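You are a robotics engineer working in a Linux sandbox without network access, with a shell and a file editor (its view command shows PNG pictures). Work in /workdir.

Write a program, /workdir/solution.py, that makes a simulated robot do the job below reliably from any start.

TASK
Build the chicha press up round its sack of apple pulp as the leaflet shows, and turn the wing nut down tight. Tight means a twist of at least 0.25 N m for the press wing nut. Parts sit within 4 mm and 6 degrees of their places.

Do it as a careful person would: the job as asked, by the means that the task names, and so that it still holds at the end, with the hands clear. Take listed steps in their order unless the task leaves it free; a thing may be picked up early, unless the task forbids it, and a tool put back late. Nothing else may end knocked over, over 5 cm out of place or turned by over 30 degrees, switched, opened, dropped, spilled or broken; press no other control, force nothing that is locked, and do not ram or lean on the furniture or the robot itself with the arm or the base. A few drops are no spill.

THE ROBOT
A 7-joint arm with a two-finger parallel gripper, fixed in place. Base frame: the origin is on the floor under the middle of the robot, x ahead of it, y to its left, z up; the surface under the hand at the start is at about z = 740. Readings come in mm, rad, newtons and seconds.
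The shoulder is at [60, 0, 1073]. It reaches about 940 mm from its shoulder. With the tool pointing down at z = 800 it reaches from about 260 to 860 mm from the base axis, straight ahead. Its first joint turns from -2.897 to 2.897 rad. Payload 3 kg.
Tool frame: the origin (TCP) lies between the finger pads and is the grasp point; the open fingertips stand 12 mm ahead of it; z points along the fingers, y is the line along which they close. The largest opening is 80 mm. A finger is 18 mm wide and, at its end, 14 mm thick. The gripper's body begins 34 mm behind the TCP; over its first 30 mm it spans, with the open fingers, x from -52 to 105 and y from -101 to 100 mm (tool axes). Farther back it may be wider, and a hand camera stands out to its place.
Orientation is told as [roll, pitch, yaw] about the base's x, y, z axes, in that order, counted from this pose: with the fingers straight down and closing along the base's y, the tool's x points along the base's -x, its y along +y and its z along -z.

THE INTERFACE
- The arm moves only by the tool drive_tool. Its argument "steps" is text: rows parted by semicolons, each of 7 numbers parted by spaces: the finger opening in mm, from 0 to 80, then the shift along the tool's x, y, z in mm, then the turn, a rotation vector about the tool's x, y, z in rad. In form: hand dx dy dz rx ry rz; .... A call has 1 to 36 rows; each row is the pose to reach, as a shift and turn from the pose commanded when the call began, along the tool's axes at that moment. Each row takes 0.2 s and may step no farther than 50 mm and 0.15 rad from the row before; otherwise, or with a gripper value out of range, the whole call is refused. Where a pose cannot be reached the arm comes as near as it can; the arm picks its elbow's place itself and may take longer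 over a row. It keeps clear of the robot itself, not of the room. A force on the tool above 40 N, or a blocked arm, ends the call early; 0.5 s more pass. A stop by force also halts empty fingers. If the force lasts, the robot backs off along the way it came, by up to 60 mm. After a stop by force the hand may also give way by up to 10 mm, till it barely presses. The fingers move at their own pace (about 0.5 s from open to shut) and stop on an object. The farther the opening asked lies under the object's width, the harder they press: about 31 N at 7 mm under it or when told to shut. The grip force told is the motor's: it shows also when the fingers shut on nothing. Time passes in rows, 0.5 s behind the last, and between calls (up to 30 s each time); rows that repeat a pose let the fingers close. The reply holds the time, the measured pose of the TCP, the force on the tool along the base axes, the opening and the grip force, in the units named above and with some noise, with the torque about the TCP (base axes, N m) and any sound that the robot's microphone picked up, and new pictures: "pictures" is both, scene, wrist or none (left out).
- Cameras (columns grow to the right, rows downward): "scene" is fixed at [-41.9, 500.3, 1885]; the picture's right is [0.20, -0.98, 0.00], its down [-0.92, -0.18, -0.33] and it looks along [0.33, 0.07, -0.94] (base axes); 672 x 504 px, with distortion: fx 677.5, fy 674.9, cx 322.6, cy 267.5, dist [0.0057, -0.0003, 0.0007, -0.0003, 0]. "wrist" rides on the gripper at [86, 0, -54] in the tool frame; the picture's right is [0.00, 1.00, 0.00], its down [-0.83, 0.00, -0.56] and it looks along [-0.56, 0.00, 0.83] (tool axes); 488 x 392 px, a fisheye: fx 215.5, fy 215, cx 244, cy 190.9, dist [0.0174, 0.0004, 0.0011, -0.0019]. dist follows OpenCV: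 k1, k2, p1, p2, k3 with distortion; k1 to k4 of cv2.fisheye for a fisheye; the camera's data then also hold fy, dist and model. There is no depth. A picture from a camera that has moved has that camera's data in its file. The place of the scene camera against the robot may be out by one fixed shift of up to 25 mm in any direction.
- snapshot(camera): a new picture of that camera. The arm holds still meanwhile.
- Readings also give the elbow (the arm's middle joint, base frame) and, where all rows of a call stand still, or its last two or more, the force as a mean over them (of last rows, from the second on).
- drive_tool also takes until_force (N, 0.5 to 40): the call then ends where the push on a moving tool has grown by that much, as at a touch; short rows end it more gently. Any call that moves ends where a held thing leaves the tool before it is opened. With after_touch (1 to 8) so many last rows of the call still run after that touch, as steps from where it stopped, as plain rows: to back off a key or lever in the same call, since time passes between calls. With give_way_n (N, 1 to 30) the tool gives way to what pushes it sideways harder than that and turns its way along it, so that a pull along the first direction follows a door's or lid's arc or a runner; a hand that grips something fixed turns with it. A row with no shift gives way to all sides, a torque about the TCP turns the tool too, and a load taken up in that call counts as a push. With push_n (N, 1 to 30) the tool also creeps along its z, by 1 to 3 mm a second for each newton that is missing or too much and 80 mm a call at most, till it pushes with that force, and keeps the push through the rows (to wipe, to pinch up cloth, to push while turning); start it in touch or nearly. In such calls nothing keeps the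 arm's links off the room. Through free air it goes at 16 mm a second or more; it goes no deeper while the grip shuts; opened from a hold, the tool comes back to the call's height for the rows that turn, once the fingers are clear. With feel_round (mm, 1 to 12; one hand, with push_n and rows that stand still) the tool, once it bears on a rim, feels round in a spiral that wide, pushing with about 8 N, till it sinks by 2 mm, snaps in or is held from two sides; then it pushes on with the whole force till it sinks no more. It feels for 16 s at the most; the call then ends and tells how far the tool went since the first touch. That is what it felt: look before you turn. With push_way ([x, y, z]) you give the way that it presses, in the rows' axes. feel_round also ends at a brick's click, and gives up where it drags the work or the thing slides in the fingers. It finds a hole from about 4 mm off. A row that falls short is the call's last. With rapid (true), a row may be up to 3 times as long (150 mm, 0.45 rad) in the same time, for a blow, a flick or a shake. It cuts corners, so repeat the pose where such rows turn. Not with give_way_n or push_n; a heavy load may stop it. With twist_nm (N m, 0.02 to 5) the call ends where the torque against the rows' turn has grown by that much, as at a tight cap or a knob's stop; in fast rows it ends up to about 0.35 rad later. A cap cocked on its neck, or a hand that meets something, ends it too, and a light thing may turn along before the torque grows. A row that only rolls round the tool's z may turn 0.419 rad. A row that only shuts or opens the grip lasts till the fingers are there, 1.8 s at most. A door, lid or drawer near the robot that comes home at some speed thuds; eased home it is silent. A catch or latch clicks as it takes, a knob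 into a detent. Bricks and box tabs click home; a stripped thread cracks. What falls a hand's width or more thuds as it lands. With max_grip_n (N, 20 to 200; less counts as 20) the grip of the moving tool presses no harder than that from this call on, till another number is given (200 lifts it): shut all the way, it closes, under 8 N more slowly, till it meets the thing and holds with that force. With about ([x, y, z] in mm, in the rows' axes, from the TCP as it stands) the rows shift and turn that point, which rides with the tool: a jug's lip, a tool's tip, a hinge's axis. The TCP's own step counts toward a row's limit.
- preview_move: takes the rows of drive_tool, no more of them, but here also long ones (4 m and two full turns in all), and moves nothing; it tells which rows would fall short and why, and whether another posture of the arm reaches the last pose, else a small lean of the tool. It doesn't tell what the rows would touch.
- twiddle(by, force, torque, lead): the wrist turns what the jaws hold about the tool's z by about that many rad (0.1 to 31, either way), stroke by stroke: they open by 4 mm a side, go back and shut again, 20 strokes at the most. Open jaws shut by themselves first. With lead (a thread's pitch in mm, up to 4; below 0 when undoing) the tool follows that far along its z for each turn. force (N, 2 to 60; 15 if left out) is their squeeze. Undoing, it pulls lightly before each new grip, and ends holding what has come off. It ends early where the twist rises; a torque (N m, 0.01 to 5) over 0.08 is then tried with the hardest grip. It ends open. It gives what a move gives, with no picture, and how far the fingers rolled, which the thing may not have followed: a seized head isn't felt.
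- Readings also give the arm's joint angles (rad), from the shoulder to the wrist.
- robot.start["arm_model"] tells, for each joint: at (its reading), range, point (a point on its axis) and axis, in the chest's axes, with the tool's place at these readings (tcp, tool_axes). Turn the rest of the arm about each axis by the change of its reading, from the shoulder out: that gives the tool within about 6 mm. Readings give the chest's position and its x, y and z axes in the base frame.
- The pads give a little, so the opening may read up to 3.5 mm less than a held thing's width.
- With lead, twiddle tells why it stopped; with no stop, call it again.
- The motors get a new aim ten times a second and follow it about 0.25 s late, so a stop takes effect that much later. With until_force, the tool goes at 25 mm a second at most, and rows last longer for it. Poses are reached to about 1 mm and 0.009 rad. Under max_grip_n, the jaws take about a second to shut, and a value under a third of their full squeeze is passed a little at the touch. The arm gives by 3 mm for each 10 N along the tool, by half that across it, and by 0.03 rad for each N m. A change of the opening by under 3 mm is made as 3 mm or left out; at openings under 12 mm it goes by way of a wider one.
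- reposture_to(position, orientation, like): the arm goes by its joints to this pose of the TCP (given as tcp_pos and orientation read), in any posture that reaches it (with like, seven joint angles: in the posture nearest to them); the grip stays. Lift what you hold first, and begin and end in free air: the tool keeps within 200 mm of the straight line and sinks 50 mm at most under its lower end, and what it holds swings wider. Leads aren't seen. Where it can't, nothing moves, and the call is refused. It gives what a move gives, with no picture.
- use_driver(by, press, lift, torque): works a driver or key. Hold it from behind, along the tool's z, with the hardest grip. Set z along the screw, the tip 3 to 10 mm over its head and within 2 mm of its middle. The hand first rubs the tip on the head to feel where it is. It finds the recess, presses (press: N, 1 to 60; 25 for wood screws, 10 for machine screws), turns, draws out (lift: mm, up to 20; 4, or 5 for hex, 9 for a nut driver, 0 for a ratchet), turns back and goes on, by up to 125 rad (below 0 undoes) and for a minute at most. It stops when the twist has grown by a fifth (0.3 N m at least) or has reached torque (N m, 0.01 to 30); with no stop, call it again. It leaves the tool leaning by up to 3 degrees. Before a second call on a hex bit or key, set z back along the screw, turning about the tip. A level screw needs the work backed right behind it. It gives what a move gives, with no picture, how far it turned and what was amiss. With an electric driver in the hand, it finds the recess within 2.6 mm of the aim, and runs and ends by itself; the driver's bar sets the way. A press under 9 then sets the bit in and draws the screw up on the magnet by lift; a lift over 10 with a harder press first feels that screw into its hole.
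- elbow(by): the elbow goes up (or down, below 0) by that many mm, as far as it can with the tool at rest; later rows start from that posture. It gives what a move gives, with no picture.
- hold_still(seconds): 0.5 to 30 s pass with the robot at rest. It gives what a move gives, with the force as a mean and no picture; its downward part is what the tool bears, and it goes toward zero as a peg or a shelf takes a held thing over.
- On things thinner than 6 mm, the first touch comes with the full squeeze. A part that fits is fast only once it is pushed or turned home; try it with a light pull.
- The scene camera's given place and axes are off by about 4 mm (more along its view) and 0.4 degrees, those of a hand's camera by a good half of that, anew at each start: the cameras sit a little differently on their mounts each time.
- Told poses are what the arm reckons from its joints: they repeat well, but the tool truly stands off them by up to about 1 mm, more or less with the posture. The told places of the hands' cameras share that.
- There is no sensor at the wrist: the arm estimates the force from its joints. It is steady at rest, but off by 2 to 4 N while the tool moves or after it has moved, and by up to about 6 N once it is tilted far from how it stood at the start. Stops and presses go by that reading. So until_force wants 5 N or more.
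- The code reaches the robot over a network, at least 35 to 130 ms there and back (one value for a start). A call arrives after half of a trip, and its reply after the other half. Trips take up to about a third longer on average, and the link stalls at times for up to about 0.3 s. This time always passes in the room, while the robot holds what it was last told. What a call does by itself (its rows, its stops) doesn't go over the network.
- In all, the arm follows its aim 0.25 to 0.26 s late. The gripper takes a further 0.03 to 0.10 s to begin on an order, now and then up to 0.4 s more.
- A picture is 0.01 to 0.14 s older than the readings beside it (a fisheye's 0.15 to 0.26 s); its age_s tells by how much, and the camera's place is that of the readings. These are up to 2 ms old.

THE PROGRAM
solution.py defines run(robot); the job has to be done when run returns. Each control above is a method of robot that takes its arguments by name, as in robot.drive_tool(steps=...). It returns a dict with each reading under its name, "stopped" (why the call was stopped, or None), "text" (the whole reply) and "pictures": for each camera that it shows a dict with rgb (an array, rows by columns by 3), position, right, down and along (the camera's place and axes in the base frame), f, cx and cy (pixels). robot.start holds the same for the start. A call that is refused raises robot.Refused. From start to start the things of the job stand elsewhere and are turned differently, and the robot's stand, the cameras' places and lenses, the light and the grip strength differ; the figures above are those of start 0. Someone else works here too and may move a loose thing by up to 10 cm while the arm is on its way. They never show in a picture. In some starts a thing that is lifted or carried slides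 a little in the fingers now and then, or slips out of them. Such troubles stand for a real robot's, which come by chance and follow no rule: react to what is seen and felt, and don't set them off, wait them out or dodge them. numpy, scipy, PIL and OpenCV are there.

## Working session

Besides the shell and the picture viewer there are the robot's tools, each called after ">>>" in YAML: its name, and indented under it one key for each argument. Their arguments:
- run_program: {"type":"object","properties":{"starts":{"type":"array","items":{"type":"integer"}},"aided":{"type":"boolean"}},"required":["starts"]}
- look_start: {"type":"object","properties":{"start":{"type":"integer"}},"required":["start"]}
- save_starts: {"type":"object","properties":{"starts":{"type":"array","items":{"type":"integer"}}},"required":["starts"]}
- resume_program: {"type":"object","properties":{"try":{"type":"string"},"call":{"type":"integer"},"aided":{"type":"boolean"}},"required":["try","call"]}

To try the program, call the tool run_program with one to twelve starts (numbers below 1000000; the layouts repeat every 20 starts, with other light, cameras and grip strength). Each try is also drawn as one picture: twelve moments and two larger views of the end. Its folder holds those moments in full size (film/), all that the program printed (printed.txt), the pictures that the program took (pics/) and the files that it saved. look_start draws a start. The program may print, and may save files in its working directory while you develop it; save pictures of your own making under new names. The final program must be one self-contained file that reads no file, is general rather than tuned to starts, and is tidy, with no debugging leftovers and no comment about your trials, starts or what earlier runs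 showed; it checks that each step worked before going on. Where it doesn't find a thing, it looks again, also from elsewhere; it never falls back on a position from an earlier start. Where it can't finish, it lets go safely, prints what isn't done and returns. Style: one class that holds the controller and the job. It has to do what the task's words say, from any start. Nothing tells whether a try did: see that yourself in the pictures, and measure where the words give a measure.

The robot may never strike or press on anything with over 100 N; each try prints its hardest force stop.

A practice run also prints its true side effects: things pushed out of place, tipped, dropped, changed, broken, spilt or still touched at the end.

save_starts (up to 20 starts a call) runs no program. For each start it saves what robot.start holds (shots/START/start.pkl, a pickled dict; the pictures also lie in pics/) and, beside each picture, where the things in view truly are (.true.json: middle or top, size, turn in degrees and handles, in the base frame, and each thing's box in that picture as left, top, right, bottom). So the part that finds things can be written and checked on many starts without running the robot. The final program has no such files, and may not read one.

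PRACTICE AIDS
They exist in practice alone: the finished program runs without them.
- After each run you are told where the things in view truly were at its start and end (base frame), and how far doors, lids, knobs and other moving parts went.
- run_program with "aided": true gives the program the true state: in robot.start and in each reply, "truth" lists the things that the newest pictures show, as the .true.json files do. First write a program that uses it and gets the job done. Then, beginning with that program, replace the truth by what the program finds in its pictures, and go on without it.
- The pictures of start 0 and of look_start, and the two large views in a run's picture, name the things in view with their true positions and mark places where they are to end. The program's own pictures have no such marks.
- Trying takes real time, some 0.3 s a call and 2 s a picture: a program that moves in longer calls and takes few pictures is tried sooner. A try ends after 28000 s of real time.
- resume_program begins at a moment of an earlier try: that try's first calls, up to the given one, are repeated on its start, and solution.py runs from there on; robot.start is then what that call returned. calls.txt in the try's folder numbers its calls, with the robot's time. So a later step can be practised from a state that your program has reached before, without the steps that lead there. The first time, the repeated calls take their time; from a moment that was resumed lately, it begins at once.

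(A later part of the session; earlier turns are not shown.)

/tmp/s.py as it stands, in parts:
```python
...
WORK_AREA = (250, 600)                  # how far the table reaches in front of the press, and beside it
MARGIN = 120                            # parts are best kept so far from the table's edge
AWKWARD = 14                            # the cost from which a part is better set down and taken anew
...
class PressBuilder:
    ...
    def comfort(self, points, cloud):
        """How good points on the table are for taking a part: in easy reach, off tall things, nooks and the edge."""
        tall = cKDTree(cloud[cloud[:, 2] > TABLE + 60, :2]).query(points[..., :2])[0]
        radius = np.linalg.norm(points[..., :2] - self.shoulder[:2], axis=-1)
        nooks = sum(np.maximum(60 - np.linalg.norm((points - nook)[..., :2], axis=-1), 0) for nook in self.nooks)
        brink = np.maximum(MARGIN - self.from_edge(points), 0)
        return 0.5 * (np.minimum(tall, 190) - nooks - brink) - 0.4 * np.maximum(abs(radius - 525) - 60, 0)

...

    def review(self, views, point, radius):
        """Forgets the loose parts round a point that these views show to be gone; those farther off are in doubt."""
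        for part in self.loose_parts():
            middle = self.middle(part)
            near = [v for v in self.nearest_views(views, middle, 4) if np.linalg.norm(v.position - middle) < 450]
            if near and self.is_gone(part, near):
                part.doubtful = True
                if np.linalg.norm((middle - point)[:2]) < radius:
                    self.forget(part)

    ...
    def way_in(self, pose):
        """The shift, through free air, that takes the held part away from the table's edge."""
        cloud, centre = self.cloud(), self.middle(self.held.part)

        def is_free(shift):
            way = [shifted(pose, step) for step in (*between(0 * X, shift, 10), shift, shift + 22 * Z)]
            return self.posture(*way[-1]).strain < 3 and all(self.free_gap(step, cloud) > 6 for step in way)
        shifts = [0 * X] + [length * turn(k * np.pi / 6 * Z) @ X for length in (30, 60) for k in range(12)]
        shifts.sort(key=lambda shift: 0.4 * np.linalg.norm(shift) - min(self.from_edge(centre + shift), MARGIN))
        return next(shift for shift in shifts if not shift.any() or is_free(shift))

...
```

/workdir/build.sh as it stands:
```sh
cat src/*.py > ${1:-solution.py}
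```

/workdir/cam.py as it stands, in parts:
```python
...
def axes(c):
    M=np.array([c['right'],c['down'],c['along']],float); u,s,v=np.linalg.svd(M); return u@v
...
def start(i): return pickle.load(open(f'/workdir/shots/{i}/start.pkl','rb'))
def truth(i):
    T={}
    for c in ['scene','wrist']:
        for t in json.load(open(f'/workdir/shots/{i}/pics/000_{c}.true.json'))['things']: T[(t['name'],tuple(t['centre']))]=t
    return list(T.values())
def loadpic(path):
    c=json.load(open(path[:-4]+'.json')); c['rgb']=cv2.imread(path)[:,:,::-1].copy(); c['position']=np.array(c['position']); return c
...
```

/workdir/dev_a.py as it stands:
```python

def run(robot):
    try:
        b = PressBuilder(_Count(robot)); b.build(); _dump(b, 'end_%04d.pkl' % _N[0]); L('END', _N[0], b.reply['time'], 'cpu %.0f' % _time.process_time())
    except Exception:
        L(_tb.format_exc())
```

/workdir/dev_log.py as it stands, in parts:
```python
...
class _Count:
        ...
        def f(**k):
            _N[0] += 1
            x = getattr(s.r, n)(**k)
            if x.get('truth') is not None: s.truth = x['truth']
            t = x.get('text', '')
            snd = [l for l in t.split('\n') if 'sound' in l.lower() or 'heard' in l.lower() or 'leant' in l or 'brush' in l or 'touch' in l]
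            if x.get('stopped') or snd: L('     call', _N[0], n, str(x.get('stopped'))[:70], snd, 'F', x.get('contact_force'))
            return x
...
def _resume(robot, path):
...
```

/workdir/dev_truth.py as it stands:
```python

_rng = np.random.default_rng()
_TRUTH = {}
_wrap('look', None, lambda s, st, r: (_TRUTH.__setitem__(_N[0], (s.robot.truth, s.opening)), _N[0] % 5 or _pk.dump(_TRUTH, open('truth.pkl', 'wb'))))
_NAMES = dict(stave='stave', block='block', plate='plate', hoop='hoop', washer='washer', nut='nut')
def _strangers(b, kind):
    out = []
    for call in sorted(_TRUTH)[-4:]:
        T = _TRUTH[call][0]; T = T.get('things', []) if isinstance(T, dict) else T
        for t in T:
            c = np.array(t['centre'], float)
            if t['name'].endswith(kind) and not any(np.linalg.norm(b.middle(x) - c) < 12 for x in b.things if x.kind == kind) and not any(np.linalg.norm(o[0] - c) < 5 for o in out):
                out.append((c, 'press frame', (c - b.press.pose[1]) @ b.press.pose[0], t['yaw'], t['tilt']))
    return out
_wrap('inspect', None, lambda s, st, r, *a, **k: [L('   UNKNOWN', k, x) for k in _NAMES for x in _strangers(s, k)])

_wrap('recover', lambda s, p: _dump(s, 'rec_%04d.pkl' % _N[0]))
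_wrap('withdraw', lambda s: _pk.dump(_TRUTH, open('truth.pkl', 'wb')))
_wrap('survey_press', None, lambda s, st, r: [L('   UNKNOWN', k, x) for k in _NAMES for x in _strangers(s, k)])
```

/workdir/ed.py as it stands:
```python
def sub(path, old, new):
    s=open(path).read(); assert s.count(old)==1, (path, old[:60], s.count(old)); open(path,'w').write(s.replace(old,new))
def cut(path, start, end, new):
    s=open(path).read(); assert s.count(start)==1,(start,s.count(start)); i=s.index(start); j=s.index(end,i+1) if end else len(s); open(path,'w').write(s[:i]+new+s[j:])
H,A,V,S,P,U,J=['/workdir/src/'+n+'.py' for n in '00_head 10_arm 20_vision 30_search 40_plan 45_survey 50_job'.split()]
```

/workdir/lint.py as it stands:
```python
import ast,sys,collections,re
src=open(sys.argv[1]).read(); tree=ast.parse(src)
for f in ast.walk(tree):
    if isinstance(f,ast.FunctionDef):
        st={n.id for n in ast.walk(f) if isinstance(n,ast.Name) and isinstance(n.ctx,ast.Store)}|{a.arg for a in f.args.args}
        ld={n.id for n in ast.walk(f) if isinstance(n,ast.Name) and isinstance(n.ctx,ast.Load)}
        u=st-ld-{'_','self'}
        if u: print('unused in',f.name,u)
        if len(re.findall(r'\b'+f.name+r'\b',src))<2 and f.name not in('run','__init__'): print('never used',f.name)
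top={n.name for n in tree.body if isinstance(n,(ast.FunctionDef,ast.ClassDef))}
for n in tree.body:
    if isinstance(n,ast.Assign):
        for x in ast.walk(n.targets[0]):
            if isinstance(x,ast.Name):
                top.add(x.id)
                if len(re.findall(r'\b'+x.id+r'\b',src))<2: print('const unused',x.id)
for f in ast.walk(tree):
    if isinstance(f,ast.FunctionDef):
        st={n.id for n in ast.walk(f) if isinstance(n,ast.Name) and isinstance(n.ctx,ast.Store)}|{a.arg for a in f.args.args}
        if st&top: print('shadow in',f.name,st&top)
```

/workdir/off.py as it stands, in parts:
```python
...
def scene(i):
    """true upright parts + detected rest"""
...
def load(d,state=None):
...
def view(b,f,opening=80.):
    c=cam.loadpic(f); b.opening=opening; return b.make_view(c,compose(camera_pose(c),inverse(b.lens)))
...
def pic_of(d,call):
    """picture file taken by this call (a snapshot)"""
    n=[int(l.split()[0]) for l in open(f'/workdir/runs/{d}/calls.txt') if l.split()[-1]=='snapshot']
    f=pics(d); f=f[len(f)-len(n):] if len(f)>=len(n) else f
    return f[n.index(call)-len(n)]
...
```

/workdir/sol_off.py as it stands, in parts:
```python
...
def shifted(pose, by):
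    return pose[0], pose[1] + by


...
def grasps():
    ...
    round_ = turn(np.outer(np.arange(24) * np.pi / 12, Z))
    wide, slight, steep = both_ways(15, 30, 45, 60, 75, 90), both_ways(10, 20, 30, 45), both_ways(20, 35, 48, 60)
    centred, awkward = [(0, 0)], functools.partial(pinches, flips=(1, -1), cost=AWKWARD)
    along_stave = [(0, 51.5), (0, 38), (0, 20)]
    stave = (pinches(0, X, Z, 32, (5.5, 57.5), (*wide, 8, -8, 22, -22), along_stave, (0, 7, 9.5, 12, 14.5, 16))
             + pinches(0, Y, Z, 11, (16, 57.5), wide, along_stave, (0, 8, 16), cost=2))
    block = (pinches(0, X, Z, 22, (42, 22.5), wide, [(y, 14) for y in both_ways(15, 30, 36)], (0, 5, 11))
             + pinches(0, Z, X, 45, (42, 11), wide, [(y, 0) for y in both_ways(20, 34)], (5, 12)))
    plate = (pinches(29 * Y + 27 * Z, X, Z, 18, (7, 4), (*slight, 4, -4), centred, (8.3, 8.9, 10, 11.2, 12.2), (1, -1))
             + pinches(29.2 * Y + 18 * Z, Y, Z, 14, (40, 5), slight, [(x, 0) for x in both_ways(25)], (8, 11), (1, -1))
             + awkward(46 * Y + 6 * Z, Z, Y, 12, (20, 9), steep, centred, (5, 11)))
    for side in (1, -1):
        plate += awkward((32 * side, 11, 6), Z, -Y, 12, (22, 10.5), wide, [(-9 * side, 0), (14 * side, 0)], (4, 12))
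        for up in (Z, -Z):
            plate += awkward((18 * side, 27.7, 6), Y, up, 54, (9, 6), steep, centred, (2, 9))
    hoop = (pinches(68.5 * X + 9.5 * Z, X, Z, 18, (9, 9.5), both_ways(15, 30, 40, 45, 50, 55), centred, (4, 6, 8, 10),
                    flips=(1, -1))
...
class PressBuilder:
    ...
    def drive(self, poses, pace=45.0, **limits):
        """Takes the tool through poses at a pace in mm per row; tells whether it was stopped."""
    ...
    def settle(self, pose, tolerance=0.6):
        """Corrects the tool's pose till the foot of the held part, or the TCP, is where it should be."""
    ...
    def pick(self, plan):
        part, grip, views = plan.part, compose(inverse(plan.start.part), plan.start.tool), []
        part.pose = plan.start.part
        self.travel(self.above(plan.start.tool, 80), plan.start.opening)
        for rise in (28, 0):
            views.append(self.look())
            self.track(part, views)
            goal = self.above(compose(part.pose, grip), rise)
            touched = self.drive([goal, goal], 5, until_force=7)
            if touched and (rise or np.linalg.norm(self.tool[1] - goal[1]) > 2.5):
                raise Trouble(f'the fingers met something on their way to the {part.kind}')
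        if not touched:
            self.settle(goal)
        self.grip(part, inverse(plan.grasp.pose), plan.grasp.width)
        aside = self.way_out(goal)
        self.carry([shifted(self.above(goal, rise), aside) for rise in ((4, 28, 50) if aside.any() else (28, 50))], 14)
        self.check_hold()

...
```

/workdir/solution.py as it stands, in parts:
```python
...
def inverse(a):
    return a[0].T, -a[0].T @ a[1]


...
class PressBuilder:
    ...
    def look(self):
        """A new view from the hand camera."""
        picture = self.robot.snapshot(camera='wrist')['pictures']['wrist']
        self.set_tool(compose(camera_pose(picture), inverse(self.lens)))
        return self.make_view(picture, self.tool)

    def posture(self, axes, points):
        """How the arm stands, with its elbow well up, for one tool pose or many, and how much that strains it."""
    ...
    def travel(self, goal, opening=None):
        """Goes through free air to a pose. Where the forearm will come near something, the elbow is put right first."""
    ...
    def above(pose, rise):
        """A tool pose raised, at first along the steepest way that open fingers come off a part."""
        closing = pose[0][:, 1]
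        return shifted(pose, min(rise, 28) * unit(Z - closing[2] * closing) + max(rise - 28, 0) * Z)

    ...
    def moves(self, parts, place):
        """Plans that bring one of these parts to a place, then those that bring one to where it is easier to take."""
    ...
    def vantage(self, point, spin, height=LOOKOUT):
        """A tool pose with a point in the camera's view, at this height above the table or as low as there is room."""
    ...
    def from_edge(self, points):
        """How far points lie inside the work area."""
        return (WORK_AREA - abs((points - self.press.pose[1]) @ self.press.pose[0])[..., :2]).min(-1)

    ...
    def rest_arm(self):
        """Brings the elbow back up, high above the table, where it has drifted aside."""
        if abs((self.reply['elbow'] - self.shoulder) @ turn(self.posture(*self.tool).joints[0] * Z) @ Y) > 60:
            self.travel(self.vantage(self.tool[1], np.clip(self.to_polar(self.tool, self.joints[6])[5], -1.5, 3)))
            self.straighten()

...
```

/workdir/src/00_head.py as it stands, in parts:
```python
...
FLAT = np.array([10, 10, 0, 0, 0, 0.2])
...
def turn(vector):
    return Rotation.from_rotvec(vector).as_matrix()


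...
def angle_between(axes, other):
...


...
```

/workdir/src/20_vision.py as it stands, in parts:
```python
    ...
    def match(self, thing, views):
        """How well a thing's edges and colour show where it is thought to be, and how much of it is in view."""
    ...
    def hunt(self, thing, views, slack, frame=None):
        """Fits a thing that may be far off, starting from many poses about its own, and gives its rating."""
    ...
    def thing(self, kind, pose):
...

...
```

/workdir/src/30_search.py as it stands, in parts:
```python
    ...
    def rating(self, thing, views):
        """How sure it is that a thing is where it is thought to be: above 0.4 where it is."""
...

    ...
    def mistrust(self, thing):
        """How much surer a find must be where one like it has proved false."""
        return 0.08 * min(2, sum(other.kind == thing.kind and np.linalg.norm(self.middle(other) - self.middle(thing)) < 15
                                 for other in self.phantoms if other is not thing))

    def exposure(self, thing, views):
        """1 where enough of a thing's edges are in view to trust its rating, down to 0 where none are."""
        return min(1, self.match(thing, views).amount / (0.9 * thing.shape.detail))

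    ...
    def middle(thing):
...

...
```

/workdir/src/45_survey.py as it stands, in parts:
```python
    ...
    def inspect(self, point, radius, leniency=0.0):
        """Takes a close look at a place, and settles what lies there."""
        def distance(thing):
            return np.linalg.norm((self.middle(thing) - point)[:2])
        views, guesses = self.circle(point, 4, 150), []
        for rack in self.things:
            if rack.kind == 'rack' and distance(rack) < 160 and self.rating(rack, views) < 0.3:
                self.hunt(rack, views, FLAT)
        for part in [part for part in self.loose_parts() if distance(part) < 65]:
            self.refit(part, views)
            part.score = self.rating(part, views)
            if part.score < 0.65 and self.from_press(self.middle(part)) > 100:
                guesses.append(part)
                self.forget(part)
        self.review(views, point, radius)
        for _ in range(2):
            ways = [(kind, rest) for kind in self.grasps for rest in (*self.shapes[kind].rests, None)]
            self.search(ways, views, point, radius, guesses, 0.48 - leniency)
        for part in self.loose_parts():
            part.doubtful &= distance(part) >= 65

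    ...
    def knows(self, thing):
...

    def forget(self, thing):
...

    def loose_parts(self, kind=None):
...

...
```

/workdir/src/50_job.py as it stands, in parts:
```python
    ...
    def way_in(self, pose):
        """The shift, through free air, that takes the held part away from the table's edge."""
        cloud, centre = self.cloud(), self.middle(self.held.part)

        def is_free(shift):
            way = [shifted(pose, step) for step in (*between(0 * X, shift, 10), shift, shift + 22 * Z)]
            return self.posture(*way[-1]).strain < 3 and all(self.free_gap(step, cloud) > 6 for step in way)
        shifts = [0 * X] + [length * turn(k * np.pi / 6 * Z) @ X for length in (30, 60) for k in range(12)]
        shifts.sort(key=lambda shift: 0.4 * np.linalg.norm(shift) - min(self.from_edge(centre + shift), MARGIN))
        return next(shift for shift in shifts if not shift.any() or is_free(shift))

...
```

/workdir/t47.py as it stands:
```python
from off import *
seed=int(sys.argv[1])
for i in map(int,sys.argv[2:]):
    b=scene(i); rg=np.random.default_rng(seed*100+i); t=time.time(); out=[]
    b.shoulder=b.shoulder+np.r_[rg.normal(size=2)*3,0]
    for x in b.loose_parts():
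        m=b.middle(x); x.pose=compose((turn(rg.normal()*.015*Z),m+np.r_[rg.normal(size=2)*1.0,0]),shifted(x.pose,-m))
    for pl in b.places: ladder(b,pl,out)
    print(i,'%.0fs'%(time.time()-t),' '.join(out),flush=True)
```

```bash
cd /workdir && export OMP_NUM_THREADS=1 OPENBLAS_NUM_THREADS=1 && python - <<'E'
from ed import *
cut(S,"        return 0.08 * min(2,","    def exposure(",'''        distances = [np.linalg.norm(self.middle(t) - self.middle(thing)) for t in self.phantoms if t.kind == thing.kind]
        return 0.08 * min(2, sum(distance < 15 for distance in distances))

''')
E
awk 'length>120{print FILENAME": "FNR}' src/*.py
cat > t61.py <<'E'
from off import *
import re
for d in sys.argv[1:]:
    log=open(f'runs/{d}/log.txt').read().split('\n'); TR=pickle.load(open(f'runs/{d}/truth.pkl','rb'))
    snaps=[int(l.split()[0]) for l in open(f'runs/{d}/calls.txt') if l.split()[-1]=='snapshot']
    states=sorted((int(f[-8:-4]),f) for f in glob.glob(f'runs/{d}/*_0*.pkl'))
    for l in log:
        if l.startswith(' inspect'): pt=np.array(re.findall(r'-?[\d.]+',l.split(']')[0]),float)
        if l.startswith('   -> missing'):
            c=int(l.split()[-1]); st=[s for s in states if s[0]>=c]
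            if not st: continue
            b=load(d,st[0][1][-8:-4]); cs=[x for x in snaps if x<=c][-4:]
            vs=[view(b,pic_of(d,x)) for x in cs]
            for r in b.things:
                if r.kind=='rack' and np.linalg.norm((b.middle(r)-pt)[:2])<160:
                    T=TR.get(cs[-1],([],))[0]; T=T.get('things',[]) if isinstance(T,dict) else T
                    tr=[np.array(t['centre'])[:2]-r.pose[1][:2] for t in T if 'rack' in t['name']]; tr=min(tr,key=np.linalg.norm) if tr else None
                    m=b.match(r,vs); s='%s %d rating %.2f expo %.2f true %s'%(d,c,b.rating(r,vs),b.exposure(r,vs),tr)
                    if b.rating(r,vs)<.45:
                        p=r.pose; x=b.hunt(r,vs,FLAT); s+=' hunt %.2f moved %s %.1f'%(x,(r.pose[1]-p[1])[:2],np.degrees(angle_between(p[0],r.pose[0])))
                    print(s,flush=True)
E
python t61.py 031_start120 031_start135 031_start129
```

```text
031_start120 316 rating 0.80 expo 1.00 true None
031_start120 316 rating 0.80 expo 1.00 true None
031_start120 396 rating 0.78 expo 1.00 true None
031_start120 414 rating 0.78 expo 1.00 true None
031_start120 435 rating 0.73 expo 1.00 true None
031_start120 457 rating 0.69 expo 1.00 true None
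031_start120 480 rating 0.64 expo 1.00 true None
031_start120 495 rating 0.14 expo 1.00 true None hunt 0.78 moved [-14.21  15.79] 6.3
031_start120 514 rating 0.13 expo 1.00 true None hunt 0.77 moved [-13.81  15.74] 5.8
031_start120 539 rating 0.11 expo 1.00 true None hunt 0.76 moved [-14.54  16.34] 6.5
031_start120 565 rating 0.20 expo 1.00 true None hunt 0.80 moved [-12.86  14.5 ] 6.8
031_start120 919 rating 0.16 expo 1.00 true None hunt 0.79 moved [-12.45  14.11] 7.1
031_start135 42 rating 0.75 expo 1.00 true None
031_start135 58 rating 0.74 expo 1.00 true None
031_start135 58 rating 0.81 expo 1.00 true None
031_start135 84 rating 0.76 expo 1.00 true None
031_start135 84 rating 0.79 expo 1.00 true None
031_start135 92 rating 0.72 expo 1.00 true None
031_start135 92 rating 0.79 expo 1.00 true None
031_start135 403 rating 0.80 expo 1.00 true None
031_start129 209 rating 0.79 expo 1.00 true None
031_start129 209 rating 0.77 expo 1.00 true None
031_start129 236 rating 0.76 expo 1.00 true None
031_start129 236 rating 0.79 expo 1.00 true None
031_start129 252 rating 0.79 expo 1.00 true None
031_start129 260 rating 0.81 expo 1.00 true None
031_start129 260 rating 0.72 expo 1.00 true None
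031_start129 317 rating 0.77 expo 1.00 true None
031_start129 317 rating 0.77 expo 1.00 true None
031_start129 340 rating 0.78 expo 1.00 true None
031_start129 340 rating 0.74 expo 1.00 true None
031_start129 356 rating 0.76 expo 1.00 true None
031_start129 356 rating 0.72 expo 1.00 true None
031_start129 428 rating 0.77 expo 1.00 true None
031_start129 428 rating 0.76 expo 1.00 true None
031_start129 451 rating 0.77 expo 1.00 true None
031_start129 451 rating 0.68 expo 1.00 true None
031_start129 461 rating 0.77 expo 1.00 true None
031_start129 461 rating 0.77 expo 1.00 true None
031_start129 479 rating 0.79 expo 1.00 true None
031_start129 487 rating 0.78 expo 1.00 true None
031_start129 487 rating 0.74 expo 1.00 true None
031_start129 539 rating 0.78 expo 1.00 true None
031_start129 539 rating 0.75 expo 1.00 true None
031_start129 556 rating 0.79 expo 1.00 true None
031_start129 556 rating 0.80 expo 1.00 true None
031_start129 564 rating 0.78 expo 1.00 true None
031_start129 564 rating 0.75 expo 1.00 true None
031_start129 662 rating 0.78 expo 1.00 true None
031_start129 662 rating 0.79 expo 1.00 true None
031_start129 670 rating 0.79 expo 1.00 true None
031_start129 670 rating 0.75 expo 1.00 true None
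031_start129 678 rating 0.75 expo 1.00 true None
031_start129 678 rating 0.68 expo 1.00 true None
031_start129 704 rating 0.75 expo 1.00 true None
031_start129 704 rating 0.71 expo 1.00 true None
031_start129 775 rating 0.78 expo 1.00 true None
031_start129 775 rating 0.77 expo 1.00 true None
031_start129 800 rating 0.74 expo 1.00 true None
031_start129 800 rating 0.69 expo 1.00 true None
031_start129 824 rating 0.78 expo 1.00 true None
031_start129 897 rating 0.78 expo 1.00 true None
031_start129 897 rating 0.76 expo 1.00 true None
031_start129 933 rating 0.78 expo 1.00 true None
031_start129 933 rating 0.80 expo 1.00 true None
```

```bash
cd /workdir && export OMP_NUM_THREADS=1 OPENBLAS_NUM_THREADS=1 && sed -i 's/and self.rating(rack, views) < 0.3:/and self.rating(rack, views) < 0.6:/' src/45_survey.py && cat > t62.py <<'E'
from off import *
def show(b): return [(t.kind,round(float(t.score),2),b.middle(t).round(),bool(t.doubtful)) for t in b.loose_parts() if t.score<.9 and t not in OLD or t.doubtful]
def V(b,d,lo,hi):
    snaps=[int(l.split()[0]) for l in open(f'runs/{d}/calls.txt') if l.split()[-1]=='snapshot']
    return [view(b,pic_of(d,c)) for c in snaps if lo<c<=hi]
class L(list):
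    def __contains__(s,x): return any(x is y for y in s)
d='031_start125'; b=load(d,0); OLD=L(b.things)
b.circle=lambda *a:V(b,d,42,50); t=time.time(); b.inspect(np.array([395.,85,760]),170); print(d,show(b),time.time()-t)
d='031_start135'; b=load(d,0)
b.things=[t for t in b.things if not (t.kind=='stave' and t.pose[1][1]<0)]
st=b.thing('stave',(turn(np.radians(110)*Z),np.array([377.,401,797.5])))
pl=b.thing('plate',(turn(np.radians(-79)*Z),np.array([293.,-32,740])-turn(np.radians(-79)*Z)@Y*28)); OLD=L(b.things)
b.things+=[st,pl]
b.circle=lambda *a:V(b,d,42,50); b.inspect(np.array([286.,677,797]),130); print(d,show(b),b.knows(st))
b.forget(st)
for lo,hi in ((58,66),(92,100),(450,459),(464,473)):
    b.things=list(OLD)+[pl]
    b.circle=lambda *a:V(b,d,lo,hi)[-4:]; t=time.time(); b.inspect(np.array([292.5,-31.6,755]),130); print(d,show(b),time.time()-t)
E
python t62.py
```

```text
031_start125 [('nut', 0.65, array([395.,  85., 754.]), False)] 2.3188767433166504
031_start135 [] True
031_start135 [('plate', 0.65, array([291., -32., 756.]), False)] 5.503079414367676
031_start135 [('plate', 0.65, array([291., -31., 755.]), False)] 6.0729899406433105
031_start135 [('plate', 0.65, array([291., -31., 756.]), False)] 5.118502140045166
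031_start135 [('plate', 0.65, array([291., -31., 756.]), False)] 4.920081853866577
```

```bash
cd /workdir && export OMP_NUM_THREADS=1 OPENBLAS_NUM_THREADS=1 && sleep 3; NOBUILD=1 timeout 560 python t47.py 1 0 1 2 3 4 5 6 7 8 9 10 11 12 13 14 15 16 17 18 19
```

```text
0 52s 0 13 13 13 13 13 13 13 f s11(t59 w32 d13) 1 0 plate PARK(1 w14 t0,0 z1 4s) p4(t4 w18 d0) 0 0 0 0
1 40s 0 13 13 13 13 13 13 s11(t30 w32 d11) 13 13 1 0 0 0 0 0 0
2 47s 0 13 13 13 13 13 11 f 13 13 1 0 0 0 block PARK(2 w22 t0,0 z1 4s) b1(t0 w22 d0) 0 0
3 44s 0 13 13 13 13 13 13 13 13 13 1 0 p9(t0 w18 d0) 0 0 0 nut PARK(15 w13 t19,19 z1 0s) n0(t0 w36 d0)
4 43s 0 13 13 13 13 13 13 13 13 13 1 0 0 0 0 0 0
5 51s s9(t30 w11 d9) 13 13 13 13 13 13 13 13 stave PARK(10 w32 t29,59 z1 4s) s5(t8 w32 d13) 1 0 0 0 0 0 0
6 49s 0 13 13 13 13 13 13 13 13 13 1 0 0 0 0 0 0
7 46s 0 13 13 13 13 13 13 f 13 13 1 p10(t0 w18 d0) 0 0 0 0 0
8 50s 0 13 13 13 13 13 11 13 13 13 1 0 0 0 0 w10(t30 w56 d0) nut PARK(14 w36 t1,0 z1 0s) n0(t0 w36 d0)
9 94s 0 13 13 13 13 13 s10(t45 w11 d7) 11 stave PARK(6 w11 t43,0 z1 12s) s5(t8 w32 d13) stave PARK(15 w32 t29,59 z1 5s) s5(t8 w32 d13) 1 0 0 0 block SHOVE([ 45. 100.] tilt 46 31s) b1(t0 w22 d0) 0 0
10 44s 0 13 13 13 13 13 13 13 13 stave PARK(3 w11 t0,0 z0 2s) s15(t59 w11 d8) 1 p9(t19 w18 d0) 0 0 0 0 0
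```

```bash
cd /workdir && export OMP_NUM_THREADS=1 OPENBLAS_NUM_THREADS=1 && cat > t63.py <<'E'
from off import *
for i in range(20):
    b=scene(i); out=[]
    for x in b.loose_parts():
        e=b.from_edge(b.middle(x))
        if e<120:
            pl=next(p for p in b.places if p.kind==x.kind)
            out.append('%s %d'%(x.kind,e))
            if i in (9,3,15) :
                p=next(b.moves([x],pl),None)
                if p:
                    x.pose=p.start.part; b.held=Record(part=x,pose=inverse(p.grasp.pose),width=p.grasp.width); b.opening=p.grasp.width; b.tool=p.start.tool
                    t=time.time(); out.append('%s %.1fs'%(b.way_in(b.above(b.tool,28))@b.press.pose[0],time.time()-t)); b.held=None
    print(i,out,flush=True)
E
python t63.py
cat > dev_r.py <<'E'

def run(robot):
    try:
        b=_resume(_Count(robot),'/workdir/runs/031_start135/rec_0568.pkl')
        L(b.joints, b.tool[1], b.reply['elbow'])
        b.rest_arm()
        L(b.joints, b.tool[1], b.posture(*b.tool).joints)
        b.travel(b.vantage(b.press.pose[1], 0)); b.look()
        L(b.joints, b.tool[1], b.posture(*b.tool).joints)
    except Exception:
        L(_tb.format_exc())
E
bash build.sh && cat dev_log.py dev_r.py >> solution.py
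```

```text
0 ['stave 83', 'stave 71', 'stave 111', 'stave 114', 'stave 40', 'stave 81', 'hoop 88', 'block 109', 'plate 80', 'washer 98', 'stave 94']
1 ['stave 40', 'stave 65', 'stave 97', 'stave 104', 'stave 68', 'stave 10', 'stave 99', 'block 41', 'plate 105', 'block 26']
2 ['stave 28', 'stave 25', 'stave 34', 'stave 108', 'hoop 11', 'block 97', 'block 75', 'washer 116']
3 ['stave 41', '[-60.    -0.02   0.  ] 0.0s', 'stave 87', '[30.    0.01  0.  ] 0.0s', 'stave 26', '[-51.97  29.98   0.  ] 0.0s', 'stave 92', '[30.    0.01  0.  ] 0.0s', 'stave 24', '[-51.97  29.98   0.  ] 0.0s', 'stave 10', '[-60.    -0.02   0.  ] 0.0s', 'stave 35', '[-30.    -0.01   0.  ] 0.1s', 'stave 104', '[-30.    -0.01   0.  ] 0.0s', 'block 36', '[60.    0.02  0.  ] 0.0s', 'plate 64', '[-60.    -0.02   0.  ] 0.0s', 'washer 91', 'nut 83', '[-30.    -0.01   0.  ] 0.0s']
4 ['stave 76', 'stave 61', 'stave 91', 'stave 100', 'stave 38', 'stave 111', 'stave 14', 'hoop 72', 'plate 106', 'block 62', 'plate 117', 'washer 106']
5 ['stave 51', 'stave 29', 'stave 49', 'stave 102', 'stave 110', 'hoop 33', 'block 20', 'plate 106', 'washer 92', 'nut 9']
6 ['stave 39', 'stave 53', 'stave 106', 'stave 65', 'stave 112', 'block 30', 'plate 73']
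7 ['stave 38', 'stave 85', 'stave 115', 'stave 92', 'stave 24', 'stave 44', 'stave 83', 'hoop 115', 'plate 86', 'block 84', 'washer 30']
8 ['stave 69', 'stave 50', 'stave 35', 'stave 77', 'stave 29', 'plate 86', 'block 50', 'plate 101', 'washer 116']
9 ['stave 29', '[-60.    -0.05   0.  ] 0.0s', 'stave 59', '[-15.02  25.97   0.  ] 0.1s', 'stave 97', '[ 25.99 -14.98   0.  ] 0.0s', 'stave 119', '[0. 0. 0.] 0.0s', 'stave 72', '[-51.99  29.96   0.  ] 0.0s', 'plate 101', '[-25.99  14.98   0.  ] 0.0s', 'block 91', '[ 15.02 -25.97   0.  ] 0.1s', 'block 82', '[30.    0.02  0.  ] 0.0s', 'washer 92', '[-30.    -0.02   0.  ] 0.0s', 'stave 99']
10 ['stave 109', 'stave 104', 'stave 67', 'stave 68', 'stave 77', 'stave 111', 'block 77', 'block 9', 'stave 46']
11 ['stave 65', 'stave 102', 'stave 78', 'stave 117', 'stave 38', 'hoop 76', 'plate 87', 'block 111', 'washer 104', 'nut 96']
12 ['stave 28', 'stave 86', 'stave 32', 'stave 110', 'stave 105', 'stave 58', 'block 110', 'plate 118', 'washer 86']
13 ['stave 79', 'stave 79', 'stave 38', 'stave 17', 'stave 86', 'plate 69', 'washer 88', 'nut 110', 'stave 102']
14 ['stave 76', 'stave 73', 'stave 117', 'plate 117', 'block 100', 'plate 93', 'block 70', 'washer 97']
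15 ['stave 55', '[-30.    -0.06   0.  ] 0.1s', 'stave 83', '[25.95 15.05  0.  ] 0.1s', 'stave 118', '[0. 0. 0.] 0.0s', 'stave 111', '[0. 0. 0.] 0.0s', 'stave 50', '[-52.02  29.89   0.  ] 0.0s', 'stave 51', '[-15.05  25.95   0.  ] 0.1s', 'plate 62', '[-51.9  -30.11   0.  ] 0.1s', 'washer 2', '[25.95 15.05  0.  ] 0.1s']
16 ['stave 19', 'stave 54', 'stave 101', 'stave 53', 'stave 90', 'hoop 87', 'plate 79', 'block 75', 'block 77', 'nut 105']
17 ['stave 116', 'stave 92', 'stave 110', 'stave 41', 'stave 96', 'plate 102', 'plate 51', 'block 89', 'washer 47']
18 ['stave 43', 'stave 62', 'stave 69', 'stave 34', 'stave 63', 'stave 108', 'plate 99', 'block 65', 'plate 68', 'block 36']
19 ['stave 36', 'stave 77', 'stave 96', 'stave 110', 'stave 115', 'stave 69', 'block 4', 'block 84', 'washer 118']
```

>>> resume_program:
  try: "031_start135"
  call: 567
  aided: true

```text
start 135: the program ran to its end; ended at 1259 s after 7 calls; force stops 0; side effects: none; picture: runs/032_start135/film.png
truly, at the start (base frame, mm): oak stave middle [286.0, 677.0, 797.0], turned 104.0 degrees; oak stave middle [506.0, 559.0, 797.0], turned 174.0 degrees; oak stave middle [647.0, 257.0, 797.0], turned 62.0 degrees; oak stave middle [612.0, 680.0, 797.0], turned 96.0 degrees; oak stave middle [619.0, 526.0, 797.0], turned 24.0 degrees; oak stave middle [375.0, 401.0, 797.0], turned 110.0 degrees; oak stave middle [281.0, 329.0, 797.0], turned -59.0 degrees; oak stave middle [352.0, 705.0, 797.0], turned -180.0 degrees; oak stave middle [282.0, 608.0, 797.0], turned -173.0 degrees; oak stave middle [599.0, 633.0, 797.0], turned 58.0 degrees; iron hoop middle [605.0, -84.0, 749.0], turned 43.0 degrees; half plate middle [364.0, 162.0, 755.0], turned 118.0 degrees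; press block middle [592.0, 245.0, 762.0], turned 177.0 degrees; half plate middle [292.0, -32.0, 755.0], turned -79.0 degrees; press block middle [520.0, 144.0, 762.0], turned -112.0 degrees; thrust washer middle [727.0, 222.0, 746.0], turned -127.0 degrees
truly, at the end (base frame, mm): oak stave middle [429.0, 282.0, 847.0], turned 126.0 degrees; oak stave middle [532.0, 357.0, 847.0], turned -55.0 degrees; oak stave middle [460.0, 380.0, 847.0], turned -162.0 degrees; oak stave middle [661.0, 84.0, 797.0], turned -43.0 degrees; oak stave middle [544.0, 320.0, 847.0], turned 90.0 degrees; oak stave middle [358.0, 471.0, 745.0], turned 97.0 degrees; oak stave middle [500.0, 380.0, 847.0], turned -18.0 degrees; oak stave middle [417.0, 320.0, 847.0], turned 90.0 degrees; oak stave middle [429.0, 357.0, 847.0], turned 54.0 degrees; oak stave middle [532.0, 282.0, 847.0], turned 54.0 degrees; iron hoop middle [605.0, -84.0, 749.0], turned 43.0 degrees; half plate middle [364.0, 162.0, 755.0], turned 118.0 degrees; press block middle [592.0, 245.0, 762.0], turned 177.0 degrees; half plate middle [292.0, -32.0, 755.0], turned -79.0 degrees; press block middle [520.0, 144.0, 762.0], turned -112.0 degrees; thrust washer middle [727.0, 222.0, 746.0], turned -127.0 degrees
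```

```bash
cd /workdir && cat runs/032_start135/log.txt; export OMP_NUM_THREADS=1 OPENBLAS_NUM_THREADS=1 && cat > t64.py <<'E'
from off import *
allp=[]
for i in range(20):
    b=scene(i)
    P=np.array([(b.middle(x)-b.press.pose[1])@b.press.pose[0] for x in b.loose_parts()])
    print(i,P[:,:2].min(0),P[:,:2].max(0),((b.shoulder-b.press.pose[1])@b.press.pose[0])[:2], [((b.middle(x)-b.press.pose[1])@b.press.pose[0])[:2] for x in b.things if x.kind=='leaflet'])
E
python t64.py
```

```text
[-1.1  1.   0.9  2.1 -1.6 -0.3 -3. ] [654.7  73.3 899.1] [258.0, -233.0, 1188.1]
  !! travel the arm did not get to its goal (None) | call 570
   rested [ 0.1  0.1  0.   1.7 -0.   1.3 -3. ] 3
[ 0.1  0.1  0.   1.7 -0.   1.3 -3. ] [ 660.7   72.9 1140.4] [ 0.1  0.1  0.   1.7  0.   1.3 -3. ]
[ 0.2 -0.3  0.4  2.4  0.1  1.  -0.1] [ 418.   271.7 1050.1] [ 0.7 -0.3 -0.   2.4 -0.   1.  -0. ]
0 [-178.53 -361.25] [209.84 356.51] [538.05 162.26] [array([-284.79, -220.65])]
1 [-208.2  -371.96] [239.01 371.95] [519.65 220.32] [array([-282.13, -333.24])]
2 [-238.01 -376.94] [224.61 466.4 ] [565.7 222.8] [array([-258.22, -332.8 ])]
3 [-213.29 -348.96] [239.84 458.12] [419.72 220.13] [array([-288.77, -294.19])]
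4 [-187.08 -367.53] [235.68 482.99] [466.91 322.21] [array([-298.66, -321.3 ])]
5 [-229.09 -388.99] [240.3  493.38] [537.32  61.3 ] [array([-300.12, -166.25])]
6 [-219.9  -352.27] [210.1  463.37] [519.65 270.23] [array([-265.75, -331.69])]
7 [-219.72 -340.48] [225.79 419.64] [419.74 269.92] [array([-309.45, -295.29])]
8 [-199.69 -351.95] [220.02 393.01] [585.72 105.95] [array([-307.76, -198.95])]
9 [-167.96 -371.93] [220.19 477.22] [528.93 259.54] [array([-290.2 , -262.57])]
10 [-240.42 -366.11] [182.38 472.72] [420.63 269.51] [array([-293.92, -207.15])]
11 [-173.51 -386.54] [211.08 427.56] [538.22 176.9 ] [array([-289.58, -287.76])]
12 [-144.54 -365.09] [221.95 423.21] [536.74  60.92] [array([-272.13, -187.35])]
13 [-170.87 -380.04] [232.23 408.98] [470.21 -30.21] [array([-304.54, -190.7 ])]
14 [-176.85 -348.11] [179.01 432.43] [587.54 -88.11] [array([-322.3 , -233.49])]
15 [-247.03 -384.34] [199.17 404.11] [419.5  321.25] [array([-279.47, -225.18])]
16 [-174.14 -381.06] [230.52 365.96] [369.32 268.42] [array([-297.67, -290.67])]
17 [-160.1  -374.95] [208.87 476.11] [519.9  220.01] [array([-528.06,  157.44])]
18 [-213.86 -364.54] [215.02 384.4 ] [468.37 318.23] [array([-292.89, -303.66])]
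19 [-245.75 -350.1 ] [213.68 461.63] [487.53 127.06] [array([-297.66, -316.73])]
```

View /workdir/start0/pics/000_scene.png

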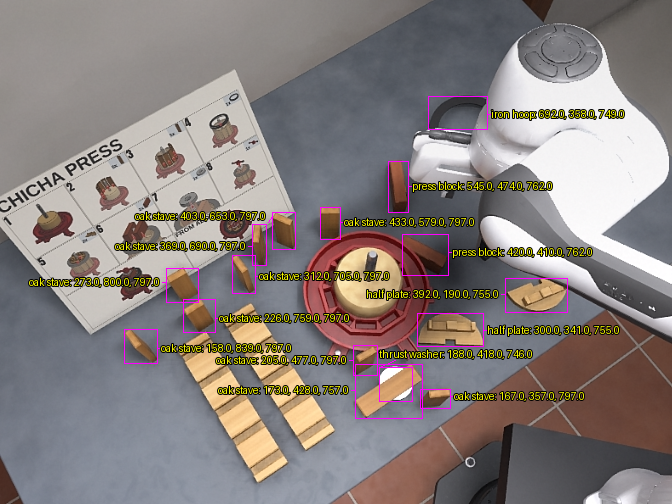

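```bash
cd /workdir && export OMP_NUM_THREADS=1 OPENBLAS_NUM_THREADS=1 && python - <<'E'
from off import *
import json
c=cam.loadpic('/workdir/start0/pics/000_scene.png'); A=cam.axes(c); b=scene(0)
for u,v in ((325,503),(420,437),(640,282),(2,440),(30,495),(300,135),(470,10),(560,25)):
    r=np.array([(u-c['cx'])/c['f'],(v-c['cy'])/c['f'],1])@A; p=np.array(c['position']); q=p+r*(740-p[2])/r[2]
    print((u,v),(q-b.press.pose[1])@b.press.pose[0])
E
python - <<'E'
from ed import *
sub(P,"""        brink = np.maximum(MARGIN - self.from_edge(points), 0)
        return 0.5 * (np.minimum(tall, 190) - nooks - brink) - 0.4 * np.maximum(abs(radius - 525) - 60, 0)""",
"""        return 0.5 * (np.minimum(tall, 190) - nooks - self.brink(points)) - 0.4 * np.maximum(abs(radius - 525) - 60, 0)""")
sub(U,"    def review(self",'''    def brink(self, points):
        """How far points lie in the margin along the table's front edge."""
        return np.maximum((points - self.press.pose[1]) @ self.press.pose[0][:, 0] - WORK_AREA[0] + MARGIN, 0)

    def review(self''')
sub(J,"0.4 * np.linalg.norm(shift) - min(self.from_edge(centre + shift), MARGIN))","0.4 * np.linalg.norm(shift) + self.brink(centre + shift))")
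sub(H,"so far from the table's edge","so far from the table's front edge")
E
awk 'length>120{print FILENAME": "FNR}' src/*.py; bash build.sh /tmp/s.py; python lint.py /tmp/s.py; grep -n "inspect\|'review\|'search" dev_log.py dev_truth.py | cut -c1-200
```

```text
(325, 503) [ 253.67 -257.15    0.  ]
(420, 437) [255.32 -69.94   0.  ]
(640, 282) [256.56 415.39   0.  ]
(2, 440) [-122.78 -644.27    0.  ]
(30, 495) [ -19.05 -643.39    0.  ]
(300, 135) [-328.97   75.34    0.  ]
(470, 10) [-380.28  528.93    0.  ]
(560, 25) [-247.87  659.22    0.  ]
dev_log.py:43:_wrap('inspect', lambda s, p, *a, **k: L(' inspect', p, 'before: missing', _stock(s)), lambda s, st, r, *a, **k: L('   -> missing', _stock(s), 'call', _N[0]))
dev_truth.py:15:_wrap('inspect', None, lambda s, st, r, *a, **k: [L('   UNKNOWN', k, x) for k in _NAMES for x in _strangers(s, k)])
```

```bash
cd /workdir && sed -i 's/for length in (30, 60) for k in range(12)\]/for length in (30, 60, 90) for k in range(12)]/' src/50_job.py && for d in runs/031_start*; do grep -n -B4 -A2 "limit at 40" $d/log.txt | cut -c1-210 | sed "s|^|${d:9} |" | head -24; done
```

```text
start120 176-   seat fit stave True [-0.4 -0.7 -0.6] [-0.4  0.  -0.1] edges 0.64 
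start120 177-   seated, calls 1  true [('stave', array([ 0.5, -0. , -0.5]), -45.0, 180)]
start120 178-SHOVE stave [328.  613.1 748.8] [-103.5  -37.3    0. ] tilt 27 cost 8.2 call 376 cpu 217
start120 179-   track [ 0.3 -0.  -3.1] [-1.5 -5.5  0. ] rate 0.87  true [('stave', array([ 0.7,  0.9, -0.7]), 109.0, 90)]
start120 180:     call 385 drive_tool stopped in row 4: the force on the tool passed its limit at 40 N (the  [] F [-1.9, 1.0, 0.2]
start120 181- inspect [224.8 575.8 745.7] before: missing stave:1 | low []
start120 182:     call 386 drive_tool stopped in row 2: the force on the tool passed its limit at 40 N (the  [] F [-2.4, -1.8, -2.4]
start120 183:  !! travel the arm did not get to its goal (stopped in row 2: the force on the tool passed its limit at 40 N (the readings are from after the stop); the commanded pose is now the measured one) | call 386
start120 184-   -> missing  | low [] call 396
start120 185-SHOVE stave [229.5 577.8 745.5] [-72.  -83.2   0. ] tilt 21 cost 5.3 call 396 cpu 257
start121 176-   (posture) [ 1.2  0.1 -1.2 -0.   0.2  0.  -0.1] 348
start121 177-   track [1.3 0.6 0. ] [-0.  0.  0.] rate 0.75  true [('plate', array([-1. , -0.7, -0.5]), -82.0, 0)]
start121 178-   track [ 0.  -0.1  0. ] [ 0. -0. -0.] rate 0.72  true [('plate', array([-1. , -0.6, -0.5]), -82.0, 0)]
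start121 179-     call 352 drive_tool stopped in row 7: the force on the tool changed by as much as was aske [] F [-1.8, -3.4, 2.6]
start121 180:     call 353 drive_tool stopped in row 1: the force on the tool passed its limit at 40 N (the  [] F [-2.6, 0.2, 5.5]
start121 181-   hold [ 1.2 -0.1 -0.2] [-0.2  0.7  0.4] rate 0.76 call 355  true [('plate', array([-0.5, -0.1, -1.6]), -83.0, 1)]
start121 182-   held at 17.4 joints [ 0.6  0.3 -0.9  2.6  0.4  0.4 -0.8]
start126 171-PICK plate [ 403.5 -115.4  755.5]  cost 4.4 w18 open 31 tilt 4/4 drop 0 call 312 t 588.2 cpu 101
start126 172-   (posture) [ 0.8 -0.  -0.9 -0.  -0.3  0.   0.2] 315
start126 173-   track [-0.5  0.2  0. ] [ 0.   0.  -0.1] rate 0.72  true [('plate', array([ 0. ,  0.1, -0.5]), 79.0, 0)]
start126 174-   track [-0.4  0.1  0. ] [-0. -0.  0.] rate 0.75  true [('plate', array([ 0.5,  0.1, -0.5]), 79.0, 0)]
start126 175:     call 320 drive_tool stopped in row 1: the force on the tool passed its limit at 40 N (the  [] F [0.4, 0.5, 2.8]
start126 176:     call 321 drive_tool stopped in row 1: the force on the tool passed its limit at 40 N (the  [] F [0.4, 0.8, 4.0]
start126 177:  !! pick the plate did not get through (stopped in row 1: the force on the tool passed its limit at 40 N (the readings are from after the stop); the commanded pose is now the measured one) | call 321
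start126 178-RECOVER held True 17.2 at [ 400.8 -115.   776.5] call 321
start126 179-  set aside call 322
```

```bash
cd /workdir && export OMP_NUM_THREADS=1 OPENBLAS_NUM_THREADS=1 && python - <<'E'
from ed import *
sub(H,"(8.3, 8.9, 10, 11.2, 12.2)","(8.8, 10, 11.2, 12.2)")
sub(J,"""        if not touched:
            self.settle(goal)
""","""        if touched:
            self.drive([shifted(self.tool, Z)], 5)
        else:
            self.settle(goal)
""")
E
bash build.sh sol_off.py; (NOBUILD=1 timeout 560 python t47.py 1 3 7 10 11 12 13 > o1.txt &) ; NOBUILD=1 timeout 560 python t47.py 1 14 15 16 17 18 19 > o2.txt; sleep 20; cat o1.txt o2.txt
```

```text
3 45s 0 13 13 13 13 13 13 13 13 13 1 0 p9(t0 w18 d0) 0 0 0 nut PARK(15 w13 t19,19 z1 0s) n0(t0 w36 d0)
7 40s 0 13 13 13 13 13 13 f 13 13 1 p10(t0 w18 d0) 0 0 0 0 0
10 39s 0 13 13 13 13 13 13 13 13 stave PARK(3 w11 t0,0 z0 2s) s15(t59 w11 d8) 1 p9(t19 w18 d0) 0 0 0 0 0
11 43s 0 13 13 s12(t30 w11 d15) 13 13 13 13 f s8(t45 w11 d0) 1 0 plate PARK(1 w14 t0,0 z1 4s) p4(t4 w18 d0) 0 0 0 0
12 78s 0 13 13 13 13 13 13 13 13 13 1 p8(t20 w18 d0) 0 0 block SHOVE([99. 48.] tilt 29 37s) b1(t0 w22 d0) 0 0
14 51s 0 13 13 13 13 13 13 13 s9(t29 w32 d11) stave PARK(2 w32 t3,0 z0 3s) stave PARK(13 w32 t29,59 z1 3s) s5(t7 w32 d13) 1 0 0 0 0 0 0
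15 31s 0 13 13 13 13 s10(t45 w11 d0) 13 s12(t45 w11 d7) 13 13 1 0 p12(t19 w18 d0) 0 0 0 0
16 45s 0 13 13 13 13 13 13 13 13 13 1 0 plate PARK(6 w14 t30,29 z1 2s) p4(t4 w18 d0) 0 0 0 nut PARK(15 w36 t20,19 z1 0s) n0(t0 w36 d0)
17 40s 0 13 13 13 13 13 13 13 13 11 1 0 0 0 0 0 0
18 32s 0 13 13 13 13 13 13 f s9(t45 w11 d0) 13 1 0 0 0 0 0 0
19 40s 0 13 13 13 13 13 13 13 13 13 1 0 0 0 0 0 0
```

```bash
cd /workdir && cp -r src src_bak9 && bash build.sh && cat dev_log.py dev_truth.py dev_a.py >> solution.py && python -c "import ast;ast.parse(open('solution.py').read())"
```

```text
(no output)
```

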